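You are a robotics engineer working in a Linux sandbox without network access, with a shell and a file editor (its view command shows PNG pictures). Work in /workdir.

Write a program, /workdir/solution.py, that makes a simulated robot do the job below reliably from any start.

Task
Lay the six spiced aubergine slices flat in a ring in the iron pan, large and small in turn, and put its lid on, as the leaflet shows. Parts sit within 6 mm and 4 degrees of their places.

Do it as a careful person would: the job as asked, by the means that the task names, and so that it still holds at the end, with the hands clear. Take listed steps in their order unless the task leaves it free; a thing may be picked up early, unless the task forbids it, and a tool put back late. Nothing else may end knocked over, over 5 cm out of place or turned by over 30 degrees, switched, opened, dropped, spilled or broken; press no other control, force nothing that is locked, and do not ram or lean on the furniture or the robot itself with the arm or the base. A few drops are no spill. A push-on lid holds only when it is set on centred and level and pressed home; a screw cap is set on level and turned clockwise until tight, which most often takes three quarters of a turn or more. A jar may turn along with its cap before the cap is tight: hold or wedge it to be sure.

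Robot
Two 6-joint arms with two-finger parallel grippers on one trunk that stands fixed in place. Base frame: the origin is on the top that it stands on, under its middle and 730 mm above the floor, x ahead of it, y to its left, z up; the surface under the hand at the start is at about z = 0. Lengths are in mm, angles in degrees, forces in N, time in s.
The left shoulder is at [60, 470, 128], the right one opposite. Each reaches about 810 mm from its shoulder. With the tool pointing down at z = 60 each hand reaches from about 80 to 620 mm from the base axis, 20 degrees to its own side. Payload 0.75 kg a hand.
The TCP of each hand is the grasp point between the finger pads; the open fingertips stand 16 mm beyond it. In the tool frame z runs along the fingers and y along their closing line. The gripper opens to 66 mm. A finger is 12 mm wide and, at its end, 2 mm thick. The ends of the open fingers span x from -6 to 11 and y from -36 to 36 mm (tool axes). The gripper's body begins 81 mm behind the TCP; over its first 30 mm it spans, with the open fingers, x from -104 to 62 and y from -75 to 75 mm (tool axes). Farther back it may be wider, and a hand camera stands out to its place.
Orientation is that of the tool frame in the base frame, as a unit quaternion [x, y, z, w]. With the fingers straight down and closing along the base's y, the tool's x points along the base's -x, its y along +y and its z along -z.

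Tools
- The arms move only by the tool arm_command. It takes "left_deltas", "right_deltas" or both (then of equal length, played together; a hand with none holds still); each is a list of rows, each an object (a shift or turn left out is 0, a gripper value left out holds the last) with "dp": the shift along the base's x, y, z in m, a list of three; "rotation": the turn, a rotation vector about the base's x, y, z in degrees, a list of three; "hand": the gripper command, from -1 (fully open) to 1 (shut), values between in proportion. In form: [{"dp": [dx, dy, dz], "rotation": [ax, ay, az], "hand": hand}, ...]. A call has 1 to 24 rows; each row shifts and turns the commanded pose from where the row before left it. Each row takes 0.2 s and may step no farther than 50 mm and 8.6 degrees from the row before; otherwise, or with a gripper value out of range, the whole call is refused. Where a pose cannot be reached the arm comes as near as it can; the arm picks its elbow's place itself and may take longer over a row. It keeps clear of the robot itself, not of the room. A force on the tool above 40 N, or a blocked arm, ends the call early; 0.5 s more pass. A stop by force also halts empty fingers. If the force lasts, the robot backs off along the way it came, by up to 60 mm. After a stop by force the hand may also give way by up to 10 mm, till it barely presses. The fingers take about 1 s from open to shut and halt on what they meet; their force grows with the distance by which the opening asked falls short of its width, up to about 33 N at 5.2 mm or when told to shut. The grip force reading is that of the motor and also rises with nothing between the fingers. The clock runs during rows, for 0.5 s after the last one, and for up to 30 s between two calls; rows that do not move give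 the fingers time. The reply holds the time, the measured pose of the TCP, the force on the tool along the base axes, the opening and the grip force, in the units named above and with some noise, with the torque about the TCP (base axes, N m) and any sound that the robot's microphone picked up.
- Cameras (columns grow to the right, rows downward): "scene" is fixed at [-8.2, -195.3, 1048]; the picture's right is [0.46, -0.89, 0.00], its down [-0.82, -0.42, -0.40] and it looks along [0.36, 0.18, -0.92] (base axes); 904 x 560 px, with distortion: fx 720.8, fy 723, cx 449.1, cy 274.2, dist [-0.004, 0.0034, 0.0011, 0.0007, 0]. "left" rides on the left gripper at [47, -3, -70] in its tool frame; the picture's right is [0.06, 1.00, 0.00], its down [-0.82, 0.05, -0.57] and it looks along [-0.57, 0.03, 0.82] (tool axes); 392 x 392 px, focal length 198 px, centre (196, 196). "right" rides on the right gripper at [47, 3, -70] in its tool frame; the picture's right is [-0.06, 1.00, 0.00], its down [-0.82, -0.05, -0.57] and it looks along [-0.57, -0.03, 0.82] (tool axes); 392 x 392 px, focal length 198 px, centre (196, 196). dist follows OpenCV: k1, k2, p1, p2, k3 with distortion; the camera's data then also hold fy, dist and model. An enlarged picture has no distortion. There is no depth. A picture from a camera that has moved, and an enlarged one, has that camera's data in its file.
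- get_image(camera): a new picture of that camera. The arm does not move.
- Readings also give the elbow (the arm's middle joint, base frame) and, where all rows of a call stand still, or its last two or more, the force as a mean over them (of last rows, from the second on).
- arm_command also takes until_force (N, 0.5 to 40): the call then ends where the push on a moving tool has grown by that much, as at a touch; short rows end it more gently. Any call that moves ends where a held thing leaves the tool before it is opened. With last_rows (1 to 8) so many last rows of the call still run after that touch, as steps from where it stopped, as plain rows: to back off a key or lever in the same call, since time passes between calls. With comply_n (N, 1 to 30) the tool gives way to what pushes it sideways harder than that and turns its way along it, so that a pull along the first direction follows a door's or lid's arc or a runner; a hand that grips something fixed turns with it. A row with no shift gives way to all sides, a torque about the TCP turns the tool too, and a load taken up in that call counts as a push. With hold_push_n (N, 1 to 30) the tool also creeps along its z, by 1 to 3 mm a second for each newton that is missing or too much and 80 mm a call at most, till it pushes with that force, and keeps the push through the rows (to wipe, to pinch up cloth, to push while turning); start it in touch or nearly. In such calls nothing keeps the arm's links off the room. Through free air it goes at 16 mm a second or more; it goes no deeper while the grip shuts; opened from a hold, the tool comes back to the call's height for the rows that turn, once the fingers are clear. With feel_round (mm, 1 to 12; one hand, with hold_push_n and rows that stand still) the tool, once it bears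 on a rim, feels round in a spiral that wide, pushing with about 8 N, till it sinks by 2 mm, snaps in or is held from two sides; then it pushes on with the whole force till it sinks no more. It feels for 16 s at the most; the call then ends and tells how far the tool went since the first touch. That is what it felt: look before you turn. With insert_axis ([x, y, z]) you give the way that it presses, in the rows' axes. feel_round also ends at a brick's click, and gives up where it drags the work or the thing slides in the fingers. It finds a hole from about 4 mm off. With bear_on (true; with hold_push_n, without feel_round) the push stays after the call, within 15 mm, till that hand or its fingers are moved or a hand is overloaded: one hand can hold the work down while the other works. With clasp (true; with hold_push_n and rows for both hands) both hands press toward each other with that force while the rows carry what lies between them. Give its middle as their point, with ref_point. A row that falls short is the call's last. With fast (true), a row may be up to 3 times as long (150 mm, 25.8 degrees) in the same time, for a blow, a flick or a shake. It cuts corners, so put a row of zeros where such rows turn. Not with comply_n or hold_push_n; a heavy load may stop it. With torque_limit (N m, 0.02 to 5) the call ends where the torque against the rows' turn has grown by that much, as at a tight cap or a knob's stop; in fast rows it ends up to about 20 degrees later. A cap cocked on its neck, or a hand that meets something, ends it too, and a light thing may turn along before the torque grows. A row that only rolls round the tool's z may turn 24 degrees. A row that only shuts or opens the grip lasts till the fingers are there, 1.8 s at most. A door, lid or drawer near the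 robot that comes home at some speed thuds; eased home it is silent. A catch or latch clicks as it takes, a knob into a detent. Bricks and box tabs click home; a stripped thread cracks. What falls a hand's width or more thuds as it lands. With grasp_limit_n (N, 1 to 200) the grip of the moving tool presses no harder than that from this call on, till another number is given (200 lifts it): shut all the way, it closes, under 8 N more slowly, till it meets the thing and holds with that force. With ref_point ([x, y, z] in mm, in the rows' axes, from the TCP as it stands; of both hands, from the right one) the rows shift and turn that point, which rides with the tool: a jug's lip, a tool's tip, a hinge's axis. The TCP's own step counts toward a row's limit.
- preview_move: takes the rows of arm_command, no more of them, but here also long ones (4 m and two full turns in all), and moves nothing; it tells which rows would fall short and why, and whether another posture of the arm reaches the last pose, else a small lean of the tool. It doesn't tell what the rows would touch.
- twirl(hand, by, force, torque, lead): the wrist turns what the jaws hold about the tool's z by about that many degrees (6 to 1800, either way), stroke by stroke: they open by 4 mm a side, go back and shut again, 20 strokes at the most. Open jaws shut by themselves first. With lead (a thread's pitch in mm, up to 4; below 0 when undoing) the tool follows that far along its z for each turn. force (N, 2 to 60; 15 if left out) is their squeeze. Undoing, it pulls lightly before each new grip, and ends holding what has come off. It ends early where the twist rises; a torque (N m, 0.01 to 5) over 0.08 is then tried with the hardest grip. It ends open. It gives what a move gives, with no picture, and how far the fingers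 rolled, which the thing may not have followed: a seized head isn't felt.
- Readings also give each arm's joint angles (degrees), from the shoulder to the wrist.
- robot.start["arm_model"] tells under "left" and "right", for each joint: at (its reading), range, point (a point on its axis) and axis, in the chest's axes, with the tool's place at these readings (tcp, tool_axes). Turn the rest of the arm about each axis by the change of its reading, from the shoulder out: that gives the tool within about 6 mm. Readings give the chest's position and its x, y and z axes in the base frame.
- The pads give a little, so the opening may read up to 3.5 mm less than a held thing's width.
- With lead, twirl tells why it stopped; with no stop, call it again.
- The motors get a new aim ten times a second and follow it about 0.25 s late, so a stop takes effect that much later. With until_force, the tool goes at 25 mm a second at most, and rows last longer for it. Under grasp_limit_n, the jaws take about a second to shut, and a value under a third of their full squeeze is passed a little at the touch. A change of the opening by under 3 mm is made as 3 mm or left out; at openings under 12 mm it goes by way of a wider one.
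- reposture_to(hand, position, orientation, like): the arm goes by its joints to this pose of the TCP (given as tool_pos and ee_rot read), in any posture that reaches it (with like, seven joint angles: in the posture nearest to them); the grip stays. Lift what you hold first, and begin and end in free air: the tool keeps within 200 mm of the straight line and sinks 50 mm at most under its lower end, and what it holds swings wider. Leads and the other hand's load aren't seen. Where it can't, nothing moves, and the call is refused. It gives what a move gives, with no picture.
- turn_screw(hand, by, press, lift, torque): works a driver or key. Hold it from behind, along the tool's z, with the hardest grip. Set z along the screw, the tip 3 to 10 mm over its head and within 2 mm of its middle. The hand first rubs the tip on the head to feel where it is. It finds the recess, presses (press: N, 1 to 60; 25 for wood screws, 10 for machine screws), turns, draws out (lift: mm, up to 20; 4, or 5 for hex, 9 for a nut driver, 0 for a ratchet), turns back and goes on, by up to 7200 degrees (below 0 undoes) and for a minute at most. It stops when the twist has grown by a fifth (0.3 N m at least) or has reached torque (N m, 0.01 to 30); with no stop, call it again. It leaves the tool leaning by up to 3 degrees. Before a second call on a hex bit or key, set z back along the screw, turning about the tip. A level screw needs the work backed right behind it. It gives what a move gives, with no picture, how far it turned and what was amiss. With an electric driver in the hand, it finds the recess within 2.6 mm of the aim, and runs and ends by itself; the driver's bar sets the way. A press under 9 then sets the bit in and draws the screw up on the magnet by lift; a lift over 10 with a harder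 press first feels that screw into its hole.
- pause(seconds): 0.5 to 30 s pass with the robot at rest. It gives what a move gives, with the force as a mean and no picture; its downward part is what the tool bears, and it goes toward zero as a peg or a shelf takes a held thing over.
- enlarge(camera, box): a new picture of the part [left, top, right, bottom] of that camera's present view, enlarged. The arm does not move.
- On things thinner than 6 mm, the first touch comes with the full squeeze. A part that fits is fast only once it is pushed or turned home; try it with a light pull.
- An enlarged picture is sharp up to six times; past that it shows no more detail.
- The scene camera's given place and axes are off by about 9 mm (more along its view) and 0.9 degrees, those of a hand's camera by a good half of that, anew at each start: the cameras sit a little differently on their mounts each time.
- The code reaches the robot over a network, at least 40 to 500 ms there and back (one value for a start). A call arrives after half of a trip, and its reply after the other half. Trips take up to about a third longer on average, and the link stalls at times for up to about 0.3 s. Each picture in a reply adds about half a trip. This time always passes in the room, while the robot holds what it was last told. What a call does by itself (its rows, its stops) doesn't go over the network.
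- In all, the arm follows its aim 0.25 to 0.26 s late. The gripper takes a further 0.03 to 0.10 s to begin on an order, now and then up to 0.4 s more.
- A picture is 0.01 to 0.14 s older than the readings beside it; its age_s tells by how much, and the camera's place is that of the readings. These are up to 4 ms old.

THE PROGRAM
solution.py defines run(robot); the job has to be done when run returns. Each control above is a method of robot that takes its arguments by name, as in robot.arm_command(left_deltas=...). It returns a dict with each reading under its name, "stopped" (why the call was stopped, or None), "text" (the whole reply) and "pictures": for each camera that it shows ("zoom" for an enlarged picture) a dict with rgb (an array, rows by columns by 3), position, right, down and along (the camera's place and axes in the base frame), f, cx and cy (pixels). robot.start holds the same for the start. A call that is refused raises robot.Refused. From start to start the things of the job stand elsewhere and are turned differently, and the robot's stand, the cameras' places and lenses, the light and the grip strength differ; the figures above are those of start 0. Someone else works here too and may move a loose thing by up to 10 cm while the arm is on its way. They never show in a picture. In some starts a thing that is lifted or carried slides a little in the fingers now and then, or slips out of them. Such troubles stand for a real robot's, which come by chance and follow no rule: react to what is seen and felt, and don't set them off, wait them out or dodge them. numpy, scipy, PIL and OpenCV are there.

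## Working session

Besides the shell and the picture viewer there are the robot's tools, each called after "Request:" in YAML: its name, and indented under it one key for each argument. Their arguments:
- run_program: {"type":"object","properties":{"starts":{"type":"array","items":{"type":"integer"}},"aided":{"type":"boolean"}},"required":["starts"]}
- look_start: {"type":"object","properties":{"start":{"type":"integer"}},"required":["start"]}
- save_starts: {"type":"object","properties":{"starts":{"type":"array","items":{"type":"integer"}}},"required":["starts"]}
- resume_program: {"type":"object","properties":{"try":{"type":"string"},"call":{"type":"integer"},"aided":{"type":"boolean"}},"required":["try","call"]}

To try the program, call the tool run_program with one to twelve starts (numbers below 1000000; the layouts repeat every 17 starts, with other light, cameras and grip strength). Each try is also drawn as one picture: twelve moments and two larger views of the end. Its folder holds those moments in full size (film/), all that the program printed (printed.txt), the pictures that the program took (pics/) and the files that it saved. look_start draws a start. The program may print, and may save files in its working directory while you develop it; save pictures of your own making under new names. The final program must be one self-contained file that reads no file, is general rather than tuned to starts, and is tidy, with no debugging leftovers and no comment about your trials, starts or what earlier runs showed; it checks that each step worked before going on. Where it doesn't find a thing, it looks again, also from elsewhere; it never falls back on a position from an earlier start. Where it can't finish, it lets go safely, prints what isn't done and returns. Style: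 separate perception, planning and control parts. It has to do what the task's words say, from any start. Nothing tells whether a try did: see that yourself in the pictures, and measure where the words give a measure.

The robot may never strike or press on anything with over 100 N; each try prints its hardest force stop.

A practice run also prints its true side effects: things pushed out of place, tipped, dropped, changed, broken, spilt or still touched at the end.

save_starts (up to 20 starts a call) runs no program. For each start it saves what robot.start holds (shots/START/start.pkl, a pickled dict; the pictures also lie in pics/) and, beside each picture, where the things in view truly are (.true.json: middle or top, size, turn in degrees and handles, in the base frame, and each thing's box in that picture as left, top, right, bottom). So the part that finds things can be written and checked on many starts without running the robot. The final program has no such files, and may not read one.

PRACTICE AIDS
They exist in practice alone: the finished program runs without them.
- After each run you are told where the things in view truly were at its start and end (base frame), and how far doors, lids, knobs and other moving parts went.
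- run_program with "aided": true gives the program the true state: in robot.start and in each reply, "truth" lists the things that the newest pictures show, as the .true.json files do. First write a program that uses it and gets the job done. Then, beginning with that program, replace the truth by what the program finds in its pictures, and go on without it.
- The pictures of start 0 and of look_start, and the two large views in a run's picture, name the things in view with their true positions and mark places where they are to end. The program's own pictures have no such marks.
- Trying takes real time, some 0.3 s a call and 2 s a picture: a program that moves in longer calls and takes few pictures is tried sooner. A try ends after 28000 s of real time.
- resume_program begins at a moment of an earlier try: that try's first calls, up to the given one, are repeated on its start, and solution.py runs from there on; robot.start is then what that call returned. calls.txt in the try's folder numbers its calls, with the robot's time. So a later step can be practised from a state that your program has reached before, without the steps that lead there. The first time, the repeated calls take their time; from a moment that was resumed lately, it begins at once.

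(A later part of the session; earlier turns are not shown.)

```bash
cd /workdir; sed -n 901,1340p solution.py
```

```text
        shift = (sighting.params - self.belief[sighting.thing])[:2]
        spread = self.spread(sighting.thing)[:2, :2] + 0.5 ** 2 * np.eye(2)
        return sighting.seen >= Sighting.GLIMPSE and shift @ np.linalg.solve(spread, shift) > 12

    def fuse(self, sightings):
        """Update the belief; a thing that does not fit in is taken to have been moved."""
        if not sightings:
            return
        belief, mean = self.belief, self.belief.mean.copy()
        for sighting in sightings:
            sighting.thing.in_view = True
            if sighting.thing.held_by or self.jumped(sighting):
                index = belief.index[sighting.thing][:5 if sighting.thing.held_by else 2]
                mean[index] = sighting.params[:len(index)]
        jumps = np.square(mean - belief.mean)
        for tolerance in (30, 10, 3, 3, 3, 3, 3):
            stiffness = np.linalg.inv(belief.cov + np.diag(jumps))
            hessian, gradient = stiffness.copy(), stiffness @ (mean - belief.mean)
            for sighting in sightings:
                thing = sighting.thing
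                errors, slopes = sighting.weighted(
                    self.camera(thing, mean), mean[belief.index[thing]], tolerance)
                slopes = slopes @ self.leverage(thing, mean)
                hessian += slopes.T @ slopes
                gradient += slopes.T @ errors
            mean -= np.linalg.solve(hessian, gradient)
            jumps = np.square(jumps * (stiffness @ (mean - belief.mean))) / 3
        belief.mean, belief.cov = mean, np.linalg.inv(hessian)

    def read_held_slice(self):
        sighting = self.sight(self.held)
        if sighting.seen > 0.2 and sighting.match > 0.5:
            self.fuse([sighting])
        rims = [circle("", self.held.radius, k * Slice.HALF_HEIGHT, 24, 0).points for k in (-1, 1)]
        view = inverse(self.scene.in_hand(self.held)) @ self.errors.mount
        pixels = self.picture.project(view, np.vstack(rims)).astype(np.float32)
        self.picture.cover(cv2.convexHull(pixels)[:, 0], 6)

    def read_pan(self):
        pan = self.scene.pan
        sighting = pan and self.faces(self.scene.place(pan)) and self.best([self.sight_pan(pan)])
        sighting = sighting or self.find_pan()
        if sighting and norm((sighting.params - self.belief[sighting.thing])[:2]) > 6:
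            sighting.thing.handles_found &= not self.jumped(sighting)
        if self.scene.pan:
            pan = self.scene.pan
            pan.covered = self.under_lid(sighting.params if sighting else self.belief[pan])
        return [sighting] if sighting else []

    def under_lid(self, place):
        """Whether the lid would hide the rim of a pan at a place."""
        lid = self.scene.lid
        if not lid or lid.held_by not in (None, self.side):
            return False
        apart = self.scene.present_pose(lid, self.joints)[:2, 3] - place[:2]
        return norm(apart) < Pan.RIM_RADIUS + Lid.INNER_RADIUS

    def sight_pan(self, pan, place=None):
        pan.covered = self.under_lid(self.belief[pan] if place is None else place)
        return self.sight(pan, place)

    def find_pan(self):
        """Seek the pan anywhere in the picture, whichever way it is turned."""
        scene = self.scene
        places = list(filter(self.faces, find_pans(self.picture, self.camera())))
        if not places:
            return None
        pan = scene.pan or scene.add(Pan(), places[0], yaw=Scene.PAN_YAW)
        handles_found, pan.handles_found = pan.handles_found, False
        sighting = self.best([self.sight_pan(pan, place) for place in places])
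        pan.handles_found = handles_found
        if sighting:
            scene.pan = pan
        elif not scene.pan:
            scene.forget(pan)
        return sighting

    def read_handles(self):
        pan = self.scene.pan
        if pan and pan.in_view and not pan.handles_found:
            params = self.belief[pan]
            yaw = find_handles(self.picture, self.camera(), params[:3], params[5])
            if yaw is not None:
                pan.handles_found = True
                self.belief.mean[self.belief.index[pan][5]] = yaw
                self.belief.loosen(pan, np.eye(7)[5] * 2 * DEG)

    def read_lid(self):
        scene, lid, sighting = self.scene, self.scene.lid, None
        if not scene.lid_wanted or lid and lid.held_by:
            return []
        if lid and self.faces(scene.place(lid)):
            sighting = self.best([self.sight(lid, narrow=narrow) for narrow in (False, True)])
        sighting = sighting or self.find_lid()
        return [sighting] if sighting else []

    def lid_guesses(self):
        """(lid, place, tilt, whether that is close) on the board, askew on the pan, and seated."""
        camera, pan = self.camera(), self.scene.place(self.scene.pan)
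        knob_height = (Lid.KNOB_BOTTOM + Lid.KNOB_TOP) / 2
        for pixel in find_knobs(self.picture, camera):
            knob = self.picture.cast(camera, pixel, BOARD_TOP + Lid.LIP + knob_height)
            for close in (True, False):
                yield Lid(), knob - knob_height * UP, (0, 0), close
        for place, tilt in find_lids_on_pan(self.picture, camera, pan):
            yield Lid(place - pan), place, tilt, True
        yield Lid(np.zeros(3)), pan + Pan.LID_SEAT * UP, (0, 0), True

    def find_lid(self):
        """Seek the lid anywhere in the picture; what is found replaces what was believed."""
        scene, former = self.scene, self.scene.lid
        candidates, sightings = [], []
        for lid, place, tilt, close in self.lid_guesses():
            if self.faces(place):
                candidates.append(scene.add(lid, place, tilt))
                sightings.append(self.sight(lid, place, former, narrow=close))
        sighting = self.best(sightings)
        if sighting:
            candidates.remove(sighting.thing)
            candidates += [former] if former else []
            scene.lid = sighting.thing
        for lid in candidates:
            scene.forget(lid)
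        return sighting

    def read_slices(self):
        scene, places = self.scene, {}
        known = [thing for thing in scene.slices if not thing.held_by]
        for place, size in find_slices(self.picture, self.camera(), Scene.SLICE_HEIGHT):
            near = [thing for thing in known if norm((scene.place(thing) - place)[:2]) < 22]
            if not self.faces(place):
                continue
            if near and near[0].size != size:
                # A large slice looks small when part of it is hidden or in shadow.
                if not near[0].stray and not self.sight(near[0]).refuting():
                    continue
                known.remove(near[0])
                scene.forget(near.pop(0))
            if not near:
                near = [scene.add(Slice(size, scene.all_slices_found), place)]
                scene.slices += near
            places[near[0]] = place
        sightings = []
        for thing in list(scene.slices):
            if not thing.held_by and (thing in places or self.faces(scene.place(thing))):
                sighting = self.sight(thing, places.get(thing))
                if sighting.convincing():
                    sightings.append(sighting)
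                elif thing not in known or sighting.seen > 0.6 and sighting.match < 0.4:
                    scene.forget(thing)
        return sightings


# ---------------------------------------------------------------------------
# Planning
# ---------------------------------------------------------------------------

RING_RADIUS = 64.0

# How a kind of thing is handled: where it is pinched above its origin, how far
# it may hang below its origin, the grip force, and how high the hand comes in.
# Taking and laying go in stages: after a look, the hand goes to a height above
# the end, to within a distance.
Handling = namedtuple("Handling", "pinch_height overhang force hover taking laying")
HANDLING = {
    Slice: Handling(2.0, 9.0, 4.0, 70.0, ((22, 1.8), (0, 1.8)), ((26, 1.8), (4, 1.3))),
    Lid: Handling(38.0, 13.0, 200.0, 70.0, ((32, 3.0), (0, 1.5)), ((20, 2.0), (11, 1.5))),
}

Slot = namedtuple("Slot", "size bearing")
SLOTS = ([Slot("large", k * 120 * DEG) for k in range(3)]
         + [Slot("small", (k * 120 + 60) * DEG) for k in range(3)])


def slot_place(scene, slot):
    local = spin(slot.bearing * UP) @ [RING_RADIUS, 0, Slice.HALF_HEIGHT]
    return transform(scene.pose(scene.pan), local)


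def lid_place(scene):
    return scene.place(scene.pan) + Pan.LID_SEAT * UP


def miss(scene, thing, place):
    """How far a thing lies from a place; far, unless it lies flat and at that height."""
    params = scene.belief[thing]
    if thing.held_by or abs(params[2] - place[2]) > 5 or norm(params[3:5]) > 12 * DEG:
        return np.inf
    return norm(params[:2] - place[:2])


def occupant(scene, slot, tolerance):
    """The slice that fills a slot, or None."""
    place = slot_place(scene, slot)
    return next((thing for thing in scene.slices
                 if thing.size == slot.size and miss(scene, thing, place) < tolerance), None)


def obstructed(scene, thing, place):
    """Whether another slice lies where a slice is to go."""
    return isinstance(thing, Slice) and any(
        norm((scene.place(other) - place)[:2]) < other.radius + thing.radius + 1
        for other in scene.slices if other is not thing and not other.held_by)


def free_slots(scene, slots, thing):
    """Those of some slots that suit a slice and that no other one is in the way of."""
    return [slot for slot in slots
            if slot.size == thing.size and not obstructed(scene, thing, slot_place(scene, slot))]


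def confirmed(scene, thing):
    """Whether the last picture bore out where a thing is.

    From close by, too little shows of the pan and of a lid on it; then the
    slices in their slots stand in for them.
    """
    if thing is scene.pan or thing is scene.lid and thing.on_pan:
        placed = [occupant(scene, slot, 8.0) for slot in SLOTS]
        return thing.in_view or sum(other.in_view for other in placed if other) >= 2
    return thing.in_view


def gripped_width(thing):
    return 2 * (thing.radius if isinstance(thing, Slice) else Lid.KNOB_RADIUS)


def taking_opening(scene, thing):
    """Wide where there is room, narrow between the slices in the pan."""
    return min(FULL_OPENING, gripped_width(thing) + (8 if thing in scene.contents() else 20))


def leaving_opening(thing):
    return gripped_width(thing) + (6 if isinstance(thing, Slice) else 20)


def gripper_points(opening):
    """Points on the fingers, the camera and the gripper's body, in the tool frame."""
    fingers = [(x, side * (opening / 2 + y), 16 - back)
               for back in (0, 4, 8, 13, 20, 28, 36, 45, 55, 68, 82)
               for x in np.linspace(-2 - 0.36 * back, 8 + 0.21 * back, 3)
               for y in (0, 2 + 0.43 * back) for side in (-1, 1)]
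    camera = [(47 + x, y, -59) for x in (-11, 0, 11) for y in (-13, 0, 13)]
    body = [(x, y, -81) for x in np.linspace(-104, 62, 9) for y in np.linspace(-75, 75, 9)]
    return np.array(fingers + camera + body)


class Planner:
    """Chooses poses for one hand that it reaches with ease and that leave room round it."""

    PINCH = np.array([3.0, 0.0, 10.0])
    LEANS = np.array([0, 9, 17, 25]) * DEG
    JOINT_MARGIN = np.array([10, 10, 33, 10, 10, 10]) * DEG
    WANTED_ROOM = 9.0

    def __init__(self, scene, side):
        self.scene, self.side, self.chain = scene, side, scene.errors[side].chain

    def bearing(self, place):
        return np.arctan2(*(place - self.chain.shoulder)[1::-1])

    def distance(self, place):
        return norm((place - self.chain.shoulder)[:2])

    def posture_cost(self, tool):
        joints = self.scene.joints_for(self.side, tool, self.chain.home)
        if joints is None:
            return np.inf
        margin = np.abs(joints[:, None] - self.chain.limits).min(axis=1)
        elbow = self.chain.links(joints)[2][2]
        jutting = SIDES[self.side] * (elbow - self.chain.shoulder)[1]
        if (margin < 0.55 * self.JOINT_MARGIN).any() or jutting > 40 or joints[4] < 15 * DEG:
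            return np.inf
        cramped = np.maximum(self.JOINT_MARGIN - margin, 0) / (4 * DEG)
        return ((cramped ** 2).sum() + (max(jutting - 10, 0) / 8) ** 2
                + (joints[5] / (50 * DEG)) ** 2 + (joints[3] / (25 * DEG)) ** 2)

    def crowding_cost(self, tool, opening, thing=None):
        points = transform(tool, gripper_points(opening))
        room = self.scene.clearance(points, but=[thing]).min()
        if room < -2:
            return np.inf
        return (max(self.WANTED_ROOM - room, 0) ** 2 / 2
                + (max(points[:, 0].max() - FARTHEST_AHEAD + 15, 0) / 10) ** 2)

    def cost(self, tool, opening, thing):
        """The cost of a pose at a thing, together with that of coming in from above."""
        cost = self.crowding_cost(tool, opening, thing)
        for height in (HANDLING[type(thing)].hover * 0.8, 0):
            if cost < np.inf:
                cost += self.posture_cost(raised(tool, height)) / 2
        return cost

    def grip(self, thing, heading, lean):
        """The tool's pose in a thing's frame when it is pinched."""
        pinch = HANDLING[type(thing)].pinch_height * UP
        return frame(pinch, tool_axes(heading, lean)) @ frame(-self.PINCH)

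    def best_grip(self, thing, pose, opening, lean):
        """(cost, grip) for a thing that lies at a pose."""
        grips = [self.grip(thing, self.bearing(pose[:3, 3]) + turn * DEG, lean)
                 for turn in range(-90, 91, 10)]
        return min(((self.cost(pose @ grip, opening, thing), grip) for grip in grips),
                   key=lambda option: option[0])

    def taking(self, thing, lean):
        opening = taking_opening(self.scene, thing)
        return self.best_grip(thing, self.scene.pose(thing), opening, lean)

    def transfer(self, things, place):
        """Which of some alike things to take to a place and with what lean, or None.

        A thing stays level only if the hand leans the same at both ends.
        """
        options = []
        for lean in self.LEANS:
            laying = self.best_grip(things[0], frame(place), leaving_opening(things[0]), lean)[0]
            if laying < np.inf:
                cost = laying + (lean / (15 * DEG)) ** 2
                options += [(cost + self.taking(thing, lean)[0], thing, lean) for thing in things]
        cost, thing, lean = min(options, key=lambda option: option[0], default=(np.inf, None, 0))
        return (thing, lean) if cost < np.inf else None

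    def laying_turn(self, thing, place):
        """By how much to turn a held thing about the vertical to set it down at a place."""
        grip = inverse(self.scene.in_hand(thing))
        heading = np.arctan2(-grip[0, 1], grip[1, 1])
        turns = self.bearing(place) - heading + np.arange(-90, 91, 5) * DEG
        costs = [self.cost(frame(place, spin(turn * UP)) @ grip, leaving_opening(thing), thing)
                 for turn in turns]
        if min(costs) == np.inf:
            raise Trouble("there is no room to set it down")
        return turns[np.argmin(costs)]

    def viewpoint(self, place, distance, turn):
        """A pose from which the camera sees a place just above the fingertips, or None."""
        sight = np.array([-np.sin(23 * DEG), 0, np.cos(23 * DEG)])
        aim = self.scene.errors[self.side].mount[:3, 3] + distance * sight
        options = []
        for lean in (0, 12, 24, -12, -24):
            for aside in (0, -20, 20, -45, 45):
                axes = tool_axes(self.bearing(place) + turn + aside * DEG, lean * DEG)
                tool = frame(place - axes @ aim, axes)
                cost = self.posture_cost(tool) + self.crowding_cost(tool, FULL_OPENING)
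                options.append((cost + (lean / 12) ** 2 + (aside / 12) ** 2, tool))
        cost, tool = min(options, key=lambda option: option[0])
        return tool if cost < np.inf else None

    def rest(self, turn=0.0):
        """A pose above the hand's own end of the table."""
        place = self.chain.shoulder * [1, 0.85, 0] + [330, 0, 210]
        return frame(place, tool_axes(self.bearing(place) + turn, 0))


# ---------------------------------------------------------------------------
# Control
# ---------------------------------------------------------------------------

class Arm:
    """Drives one soft arm to given joint readings.

    Each joint trails its command by its friction and by a sag that depends on
    posture and load, so the command leads by as much. The sag is learnt from
    where each move ends.
    """

    FRICTION = np.array([0.28, 0.7, 0.35, 0.1, 0.1, 0.22]) * DEG
    MOST_ROWS, ROW_TURN, LEAD_STEP = 24, 6 * DEG, 0.45 * DEG

    def __init__(self, robot, side, chain):
        self.robot, self.side, self.chain = robot, side, chain
        self.sag, self.way, self.lead = np.zeros(6), np.zeros(6), np.zeros(6)
        self.read(robot.start)
        self.command = None

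    def read(self, reply):
        """Take the joint angles from a reply, refined by the finer reading of the TCP."""
        joints = np.array(reply[self.side + "_joint angles"])[self.chain.moving] * DEG
        tool, axes, points = self.chain.links(joints)
        shift = reply[self.side + "_tool_pos"] - tool[:3, 3]
        self.joints = joints + shift @ np.linalg.pinv(np.cross(axes, tool[:3, 3] - points))
        self.opening = reply[self.side + "_width"]

    def take_over(self):
        """Command the present pose outright, so that rows count from a known pose."""
        self.command, like = self.chain.pose(self.joints), np.zeros(7)
        like[self.chain.moving] = self.joints / DEG
        self.read(self.robot.reposture_to(
            hand=self.side, position=self.command[:3, 3].tolist(), like=like.tolist(),
            orientation=Rotation.from_matrix(self.command[:3, :3]).as_quat().tolist()))

    def send(self, rows, **options):
        for first in range(0, len(rows), self.MOST_ROWS):
            part = {self.side + "_deltas": rows[first:first + self.MOST_ROWS]}
            reply = self.robot.arm_command(**part, **options)
            self.read(reply)
            if reply["stopped"] or "out of reach" in reply["text"]:
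                self.command, self.lead = self.chain.pose(self.joints), np.zeros(6)
                raise Trouble(reply["stopped"] or "the arm fell short")

    def follow(self, commands):
        rows = []
        for joints in commands:
            pose = self.chain.pose(joints)
            shift, turn = gap_between(self.command, pose)
            count = int(max(norm(shift) / 48, norm(turn) / (8.3 * DEG))) + 1
            rows += [{"dp": (shift / count / 1000).tolist(),
                      "rotation": (turn / count / DEG).tolist()}] * count
            self.command = pose
        self.send(rows)

    def line_to(self, goal, row_length):
        """Joint angles along the straight line to a goal, easing in and out."""
        start = self.chain.pose(self.joints)
        shift, turn = gap_between(start, self.chain.pose(goal))
        count = int(1.5 * max(norm(shift) / row_length, norm(turn) / self.ROW_TURN)) + 1
        path = [self.joints]
        for share in np.arange(1, count + 1) / count:
            share = share ** 2 * (3 - 2 * share)
            pose = frame(start[:3, 3] + share * shift, spin(share * turn) @ start[:3, :3])
            path.append(self.chain.solve(pose, path[-1]))
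            if path[-1] is None:
                raise Trouble("the way there is out of reach")

    def glide(self, goal, row_length, learn=True):
        if self.command is None:
            self.take_over()
        path, commands = self.line_to(goal, row_length), []
        # Over a short way the sag hardly changes, and a miss is mostly chance.
        gain = 0.7 if len(path) > 2 else 0.45
        path = np.vstack([path] + [path[-1:]] * 2)
        for step, joints in zip(np.diff(path, axis=0), path[1:]):
            self.way = np.where(np.abs(step) > 0.04 * DEG, np.sign(step), self.way)
            change = self.sag + self.way * self.FRICTION - self.lead
            self.lead = self.lead + np.clip(change, -self.LEAD_STEP, self.LEAD_STEP)
            commands.append(joints + self.lead)
        self.follow(commands)
        if learn:
            sag = commands[-1] - self.joints - self.way * self.FRICTION
```

```bash
cd /workdir; sed -n 1341,1782p solution.py
```

```text
            self.sag = self.sag + gain * np.clip(sag - self.sag, -2 * DEG, 2 * DEG)

    def off_by(self, goal):
        """The TCP's distance from a goal, with height counting for less."""
        return norm((self.chain.pose(goal) - self.chain.pose(self.joints))[:3, 3] * [1, 1, 0.65])

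    def set_opening(self, opening, force=200.0):
        hand = float(np.clip(1 - 2 * opening / FULL_OPENING, -1, 1))
        self.send([{"hand": hand}] + [{"dp": [0, 0, 0]}] * 2, grasp_limit_n=force)


class Hand:
    """One arm with its gripper and camera, moved by where things truly are."""

    # Fingertips and loads cross the table above this height.
    CLEAR_HEIGHT = 82.0
    QUICK, GENTLE = 36.0, 14.0

    def __init__(self, robot, arm, scene):
        self.robot, self.arm, self.scene, self.side = robot, arm, scene, arm.side
        self.planner = Planner(scene, arm.side)
        self.load, self.empty_sag = None, arm.sag

    def tool(self):
        return self.scene.tool(self.side, self.arm.joints)

    def shoot(self):
        return self.robot.get_image(camera=self.side)["pictures"][self.side]

    def calibrate(self):
        """Find the camera's place, with other ground behind the fingers if they show badly."""
        errors = self.scene.errors[self.side]
        for turn in (0, 35, -35):
            if errors.mount_match < 0.92:
                self.travel(self.planner.rest(turn * DEG * SIDES[self.side]))
                errors.calibrate(Picture(self.shoot()), self.arm.opening)

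    def look(self):
        self.scene.observe(self.side, self.shoot(), self.arm.joints, self.arm.opening)

    def look_at(self, place, distance=300.0, turn=0.0):
        tool = self.planner.viewpoint(np.asarray(place, float), distance, turn)
        if tool is not None:
            self.travel(tool)
            if not self.load and self.arm.opening < FULL_OPENING - 2:
                self.arm.set_opening(FULL_OPENING)
            self.look()

    def move(self, tool, within=np.inf, pace=GENTLE, learn=True):
        """Go straight to a pose, and correct until the tool is that near to it."""
        goal = self.scene.joints_for(self.side, tool, self.arm.joints)
        if goal is None:
            raise Trouble("a pose is out of reach")
        for concession in (0, 0, 0, 0.3, 0.8, 2, 5):
            self.arm.glide(goal, pace, learn)
            if self.arm.off_by(goal) < within + concession:
                return
        raise Trouble("the hand does not get there")

    def lowest_point(self, tool):
        lowest = transform(tool, gripper_points(self.arm.opening))[:, 2].min()
        if self.load:
            below = HANDLING[type(self.load)].overhang
            lowest = min(lowest, (tool @ self.scene.in_hand(self.load))[2, 3] - below)
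        return lowest

    def cleared(self, tool):
        """A pose, raised if need be so that all it carries is above the things."""
        return raised(tool, max(self.CLEAR_HEIGHT - self.lowest_point(tool), 0))

    def rise(self):
        if self.lowest_point(self.tool()) < self.CLEAR_HEIGHT - 3:
            self.move(self.cleared(self.tool()), within=6)

    def travel(self, tool):
        self.rise()
        self.move(self.cleared(tool), pace=self.QUICK)

    def holds(self):
        return self.load is not None and abs(self.arm.opening - gripped_width(self.load)) < 9

    def take(self, thing, lean):
        """Come down on a thing, looking at it on the way, and lift it."""
        scene, handling = self.scene, HANDLING[type(thing)]
        if thing not in scene.things():
            raise Trouble("it is no longer there")
        cost, grip = self.planner.taking(thing, lean)
        if cost == np.inf:
            raise Trouble("there is no room to grip it")
        self.travel(raised(scene.pose(thing) @ grip, handling.hover))
        self.arm.set_opening(taking_opening(scene, thing))
        planned = scene.place(thing)
        for height, within in handling.taking:
            self.look()
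            if thing not in scene.things() or not confirmed(scene, thing):
                scene.forget(thing)
                raise Trouble("it is no longer there")
            if norm(scene.place(thing) - planned) > 15:
                raise Trouble("it has been moved")
            self.move(raised(scene.pose(thing) @ grip, height), within)
        self.arm.set_opening(0, handling.force)
        scene.attach(thing, self.side, self.arm.joints)
        self.load, self.empty_sag = thing, self.arm.sag
        if not self.holds():
            raise Trouble("the fingers missed it")
        self.rise()

    def lay(self, find_place, pan_just_seen):
        """Set the load down at a place in or on the pan, looking at both on the way."""
        scene, thing = self.scene, self.load
        handling, planned = HANDLING[type(thing)], find_place()
        turn = spin(self.planner.laying_turn(thing, planned) * UP)

        def above(height):
            return frame(find_place() + height * UP, turn) @ inverse(scene.in_hand(thing))

        self.travel(above(handling.laying[0][0]))
        for stage, (height, within) in enumerate(handling.laying):
            self.look()
            if not self.holds():
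                raise Trouble("it slipped out")
            pan_is_there = stage > 0 or pan_just_seen or confirmed(scene, scene.pan)
            if not pan_is_there or norm(find_place() - planned) > 15:
                raise Trouble("the pan is not where it was")
            if obstructed(scene, thing, find_place()):
                raise Trouble("its place is taken")
            self.move(above(height), within)
        self.set_down(above(0), find_place()[2])

    def set_down(self, tool, height):
        """Lower the load the last bit, let it take its own weight, and let go."""
        thing = self.load
        self.move(raised(tool, -1), learn=False)
        if isinstance(thing, Lid):
            self.arm.sag = self.empty_sag
            self.arm.glide(self.arm.joints, self.GENTLE, learn=False)
        joints = self.arm.joints
        self.arm.set_opening(leaving_opening(thing), HANDLING[type(thing)].force)
        self.scene.detach(thing, joints, height)
        self.load = None
        self.move(raised(self.tool(), 25))
        self.rise()

    def recover(self):
        """After trouble: note a lost load, and get clear of the things."""
        if self.load and not self.holds():
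            self.scene.forget(self.load)
            self.arm.set_opening(gripped_width(self.load) + 6)
            self.load, self.arm.sag = None, self.empty_sag
        self.rise()

    def put_down(self, place):
        """Set the load down at a free place where millimetres do not count."""
        turn = spin(self.planner.laying_turn(self.load, place) * UP)
        tool = frame(place, turn) @ inverse(self.scene.in_hand(self.load))
        self.travel(tool)
        self.move(raised(tool, 8), within=3)
        self.set_down(tool, place[2])

    def put_back(self):
        """Return the load, if there is one, to where it was taken from."""
        if self.holds():
            self.put_down(self.scene.place(self.load))

    def retire(self):
        """Leave the middle of the table to the other hand; a load stays low."""
        rest = self.planner.rest()
        if self.load:
            self.travel(frame(rest[:3, 3] * [1, 0.9, 0], self.tool()[:3, :3]))
        elif SIDES[self.side] * (rest - self.tool())[1, 3] > 20 or self.tool()[2, 3] < 150:
            self.travel(rest)



# ---------------------------------------------------------------------------
# The job
# ---------------------------------------------------------------------------

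class Job:
    """Large slices, small slices, lid: each step is checked and redone if need be."""

    # Spots that the hands look at in turn, with y counted toward the hand's own side.
    MIDDLE_SPOTS = [(350, 30), (350, 170), (350, -110), (230, 30), (450, 30)]
    SIDE_SPOTS = [(350, 280), (290, 330), (430, 220), (230, 170), (450, 400), (350, 30),
                  (220, 30), (350, -110), (350, 480)]
    SLICE_AIM, LID_AIM, ALLOWED = 3.7, 5.0, 5.5
    MOST_STEPS, MOST_TROUBLES = 45, 12

    def __init__(self, robot):
        start, arms, errors = robot.start, {}, {}
        for side in SIDES:
            chain = Chain(start["arm_model"][side], np.array(start["chest position"]))
            picture = Picture(start["pictures"][side])
            arms[side] = Arm(robot, side, chain)
            errors[side] = ArmErrors(chain, chain.tool, picture.read_camera)
            errors[side].calibrate(picture, arms[side].opening)
        self.scene, self.setbacks = Scene(errors), (Trouble, robot.Refused)
        self.hands = [Hand(robot, arms[side], self.scene) for side in SIDES]
        self.hand, self.acquainted = self.hands[0], []
        self.tries = dict.fromkeys(SLOTS + ["lid"], 0)
        self.ring_done = self.lid_done = False
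        self.lid_home, self.lid_was_lifted = None, False

    def run(self):
        """Take step after step; after trouble, get clear and look the pan over first."""
        troubles, troubled = 0, False
        for _ in range(self.MOST_STEPS):
            try:
                if troubled:
                    self.hand.recover()
                    self.survey()
                    troubled = False
                if self.ring_done:
                    self.lid_step()
                else:
                    self.ring_step()
            except self.setbacks as trouble:
                print("Trouble:", trouble)
                troubles, troubled = troubles + 1, True
            if self.lid_done or troubles > self.MOST_TROUBLES:
                return

    def finish(self):
        for hand in sorted(self.hands, key=lambda hand: hand is not self.hand):
            for action in (hand.recover, hand.put_back, hand.retire):
                try:
                    action()
                except self.setbacks as trouble:
                    print("While clearing the hands:", trouble)
        parts = {"the ring of slices": self.ring_done, "the lid": self.lid_done}
        undone = [name for name, done in parts.items() if not done]
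        print("Not done: " + " and ".join(undone) if undone else "Done.")

    # Finding things

    def use(self, hand):
        """Make a hand the working one; it first learns its errors from views of the pan."""
        if hand is not self.hand or not self.acquainted:
            self.other(hand).retire()
        self.hand = hand
        if hand not in self.acquainted:
            hand.calibrate()
            self.find_pan()
            for distance, turn in ((280, -35), (230, 35)):
                self.look_at(self.scene.pan, distance, turn)
            self.acquainted.append(hand)

    def use_loaded_hand(self):
        self.use(next(hand for hand in self.hands if hand.load))

    def other(self, hand):
        return next(other for other in self.hands if other is not hand)

    def load(self):
        return self.hands[0].load or self.hands[1].load

    def look_at(self, thing, distance=300, turn=0):
        self.hand.look_at(self.scene.place(thing), distance, turn * DEG)

    def search(self, spots, found):
        for x, y in spots:
            self.hand.look_at([x, y * SIDES[self.hand.side], BOARD_TOP])
            if found():
                return True
        return False

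    def find(self, found, name):
        """Look about with one hand and then the other until something has been found."""
        if found():
            return
        for hand in (self.hand, self.other(self.hand)):
            self.use(hand)
            if self.search(self.SIDE_SPOTS, found):
                return
        raise Trouble(name + " is not to be seen")

    def find_pan(self):
        scene = self.scene

        def seen():
            return scene.pan is not None and scene.pan.in_view

        if scene.pan:
            self.look_at(scene.pan)
        if not (seen() or self.search(self.MIDDLE_SPOTS, seen)):
            raise Trouble("the pan is not to be seen")
        for turn in (50, -50, 20, -20, 80, -80):
            if scene.pan.handles_found:
                return
            self.look_at(scene.pan, 300, turn)
        raise Trouble("the pan's handles are not to be seen")

    def survey(self):
        """Look the pan over with an empty hand, and forget the slices that are not in it."""
        scene = self.scene
        self.use(self.other(self.hand) if self.hand.load else self.hand)
        scene.pan.handles_found &= scene.pan.covered
        self.find_pan()
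        unseen = set(scene.contents())
        for turn in (-30, 30):
            self.look_at(scene.pan, 230, turn)
            unseen = {thing for thing in unseen if not thing.in_view}
        if not scene.pan.covered:
            for thing in unseen:
                scene.forget(thing)

    # Moving things

    def pick(self, things, place):
        """Get one of some things into a hand that can take it to a place."""
        if self.load():
            self.use_loaded_hand()
            return
        start = self.scene.place(things[0])
        for hand in sorted(self.hands, key=lambda hand: hand.planner.distance(start)
                           - 150 * (hand is self.hand)):
            plan = hand.planner.transfer(things, place)
            if plan:
                self.use(hand)
                hand.take(*plan)
                return
        raise Trouble("neither hand can take it there")

    def bring(self, things, target, find_place):
        """Take one of some things to its target; one still held has waited out a survey."""
        held = self.load() is not None
        self.pick(things, find_place())
        self.hand.lay(find_place, pan_just_seen=held)
        self.tries[target] += 1

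    def tolerance(self, target):
        """Aim well inside the allowance, but do not fuss for ever."""
        if self.tries[target] >= 3 or target != "lid" and self.ring_done:
            return self.ALLOWED
        return self.LID_AIM if target == "lid" else self.SLICE_AIM

    # The ring

    def open_slots(self):
        return [slot for slot in SLOTS if not occupant(self.scene, slot, self.tolerance(slot))]

    def loose_slices(self, size=None):
        placed = [occupant(self.scene, slot, self.tolerance(slot)) for slot in SLOTS]
        return [thing for thing in self.scene.slices
                if thing not in placed and size in (None, thing.size)]

    def next_slices(self):
        """The slices to choose from: one that is held, or astray in the pan, goes first."""
        scene = self.scene
        if self.load():
            return [self.load()]
        astray = [thing for thing in self.loose_slices() if thing in scene.contents()
                  and free_slots(scene, self.open_slots(), thing)]
        if astray:
            return [max(astray, key=lambda thing: scene.place(thing)[2])]
        size = self.open_slots()[0].size
        self.find(lambda: self.loose_slices(size), "a " + size + " slice")
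        return self.loose_slices(size)

    def ring_step(self):
        """Lay one slice, or see that the whole ring is right."""
        scene = self.scene
        self.use(self.hand)
        if not scene.pan.handles_found or not self.open_slots():
            self.survey()
            self.ring_done = not self.open_slots()
            return
        if len(scene.slices) < SLICE_COUNT and not self.load():
            self.search(self.SIDE_SPOTS, lambda: len(scene.slices) >= SLICE_COUNT)
            if not self.open_slots():
                return
        things = self.next_slices()
        slots = free_slots(scene, self.open_slots(), things[0])
        if not slots:
            if self.load():
                self.use_loaded_hand()
                self.hand.put_back()
            raise Trouble("no place is free for it")
        if things[0] in scene.contents():
            slot = min(slots, key=lambda s: norm(slot_place(scene, s) - scene.place(things[0])))
        else:
            slot = max(slots, key=lambda s: self.hands[0].planner.distance(slot_place(scene, s)))
        self.bring(things, slot, lambda: slot_place(scene, slot))
        self.hand.look()

    # The lid

    def inspect_lid(self):
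        """Look at the lid from several sides; whether it was seen."""
        sights = 0
        for turn in (-25, 25, 0):
            self.look_at(self.scene.lid, 260, turn)
            sights += self.scene.lid.in_view
            if sights > self.scene.lid.on_pan:
                break
        return sights > 0

    def ring_is_disturbed(self):
        """Whether a slice has left its place; the lid comes off for that only once."""
        if not self.open_slots() or self.scene.pan.covered and self.lid_was_lifted:
            return False
        self.survey()
        return bool(self.open_slots())

    def reopen_ring(self):
        """Go back to the ring, with the lid out of the way."""
        scene = self.scene
        if scene.lid and scene.pan.covered:
            self.pick([scene.lid], self.lid_home)
            self.hand.put_down(self.lid_home)
            self.lid_was_lifted = True
        self.ring_done = False
        self.survey()

    def lid_step(self):
        """Put the lid on, or see that it sits right over a ring that is still right."""
        scene = self.scene
        if not scene.lid_wanted:
            self.use(self.other(self.hand))
            scene.lid_wanted = True
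        self.find(lambda: scene.lid, "the lid")
        if not self.load():
            if not self.inspect_lid():
                scene.forget(scene.lid)
                return
            if self.lid_home is None:
                self.lid_home = scene.place(scene.lid)
            if self.ring_is_disturbed():
                self.reopen_ring()
                return
            self.lid_done = miss(scene, scene.lid, lid_place(scene)) < self.tolerance("lid")
        if not self.lid_done:
            self.bring([scene.lid], "lid", lambda: lid_place(scene))


def run(robot):
    job = Job(robot)
    try:
        job.run()
    except Exception as error:
        print("The job is given up:", repr(error))
    job.finish()
```

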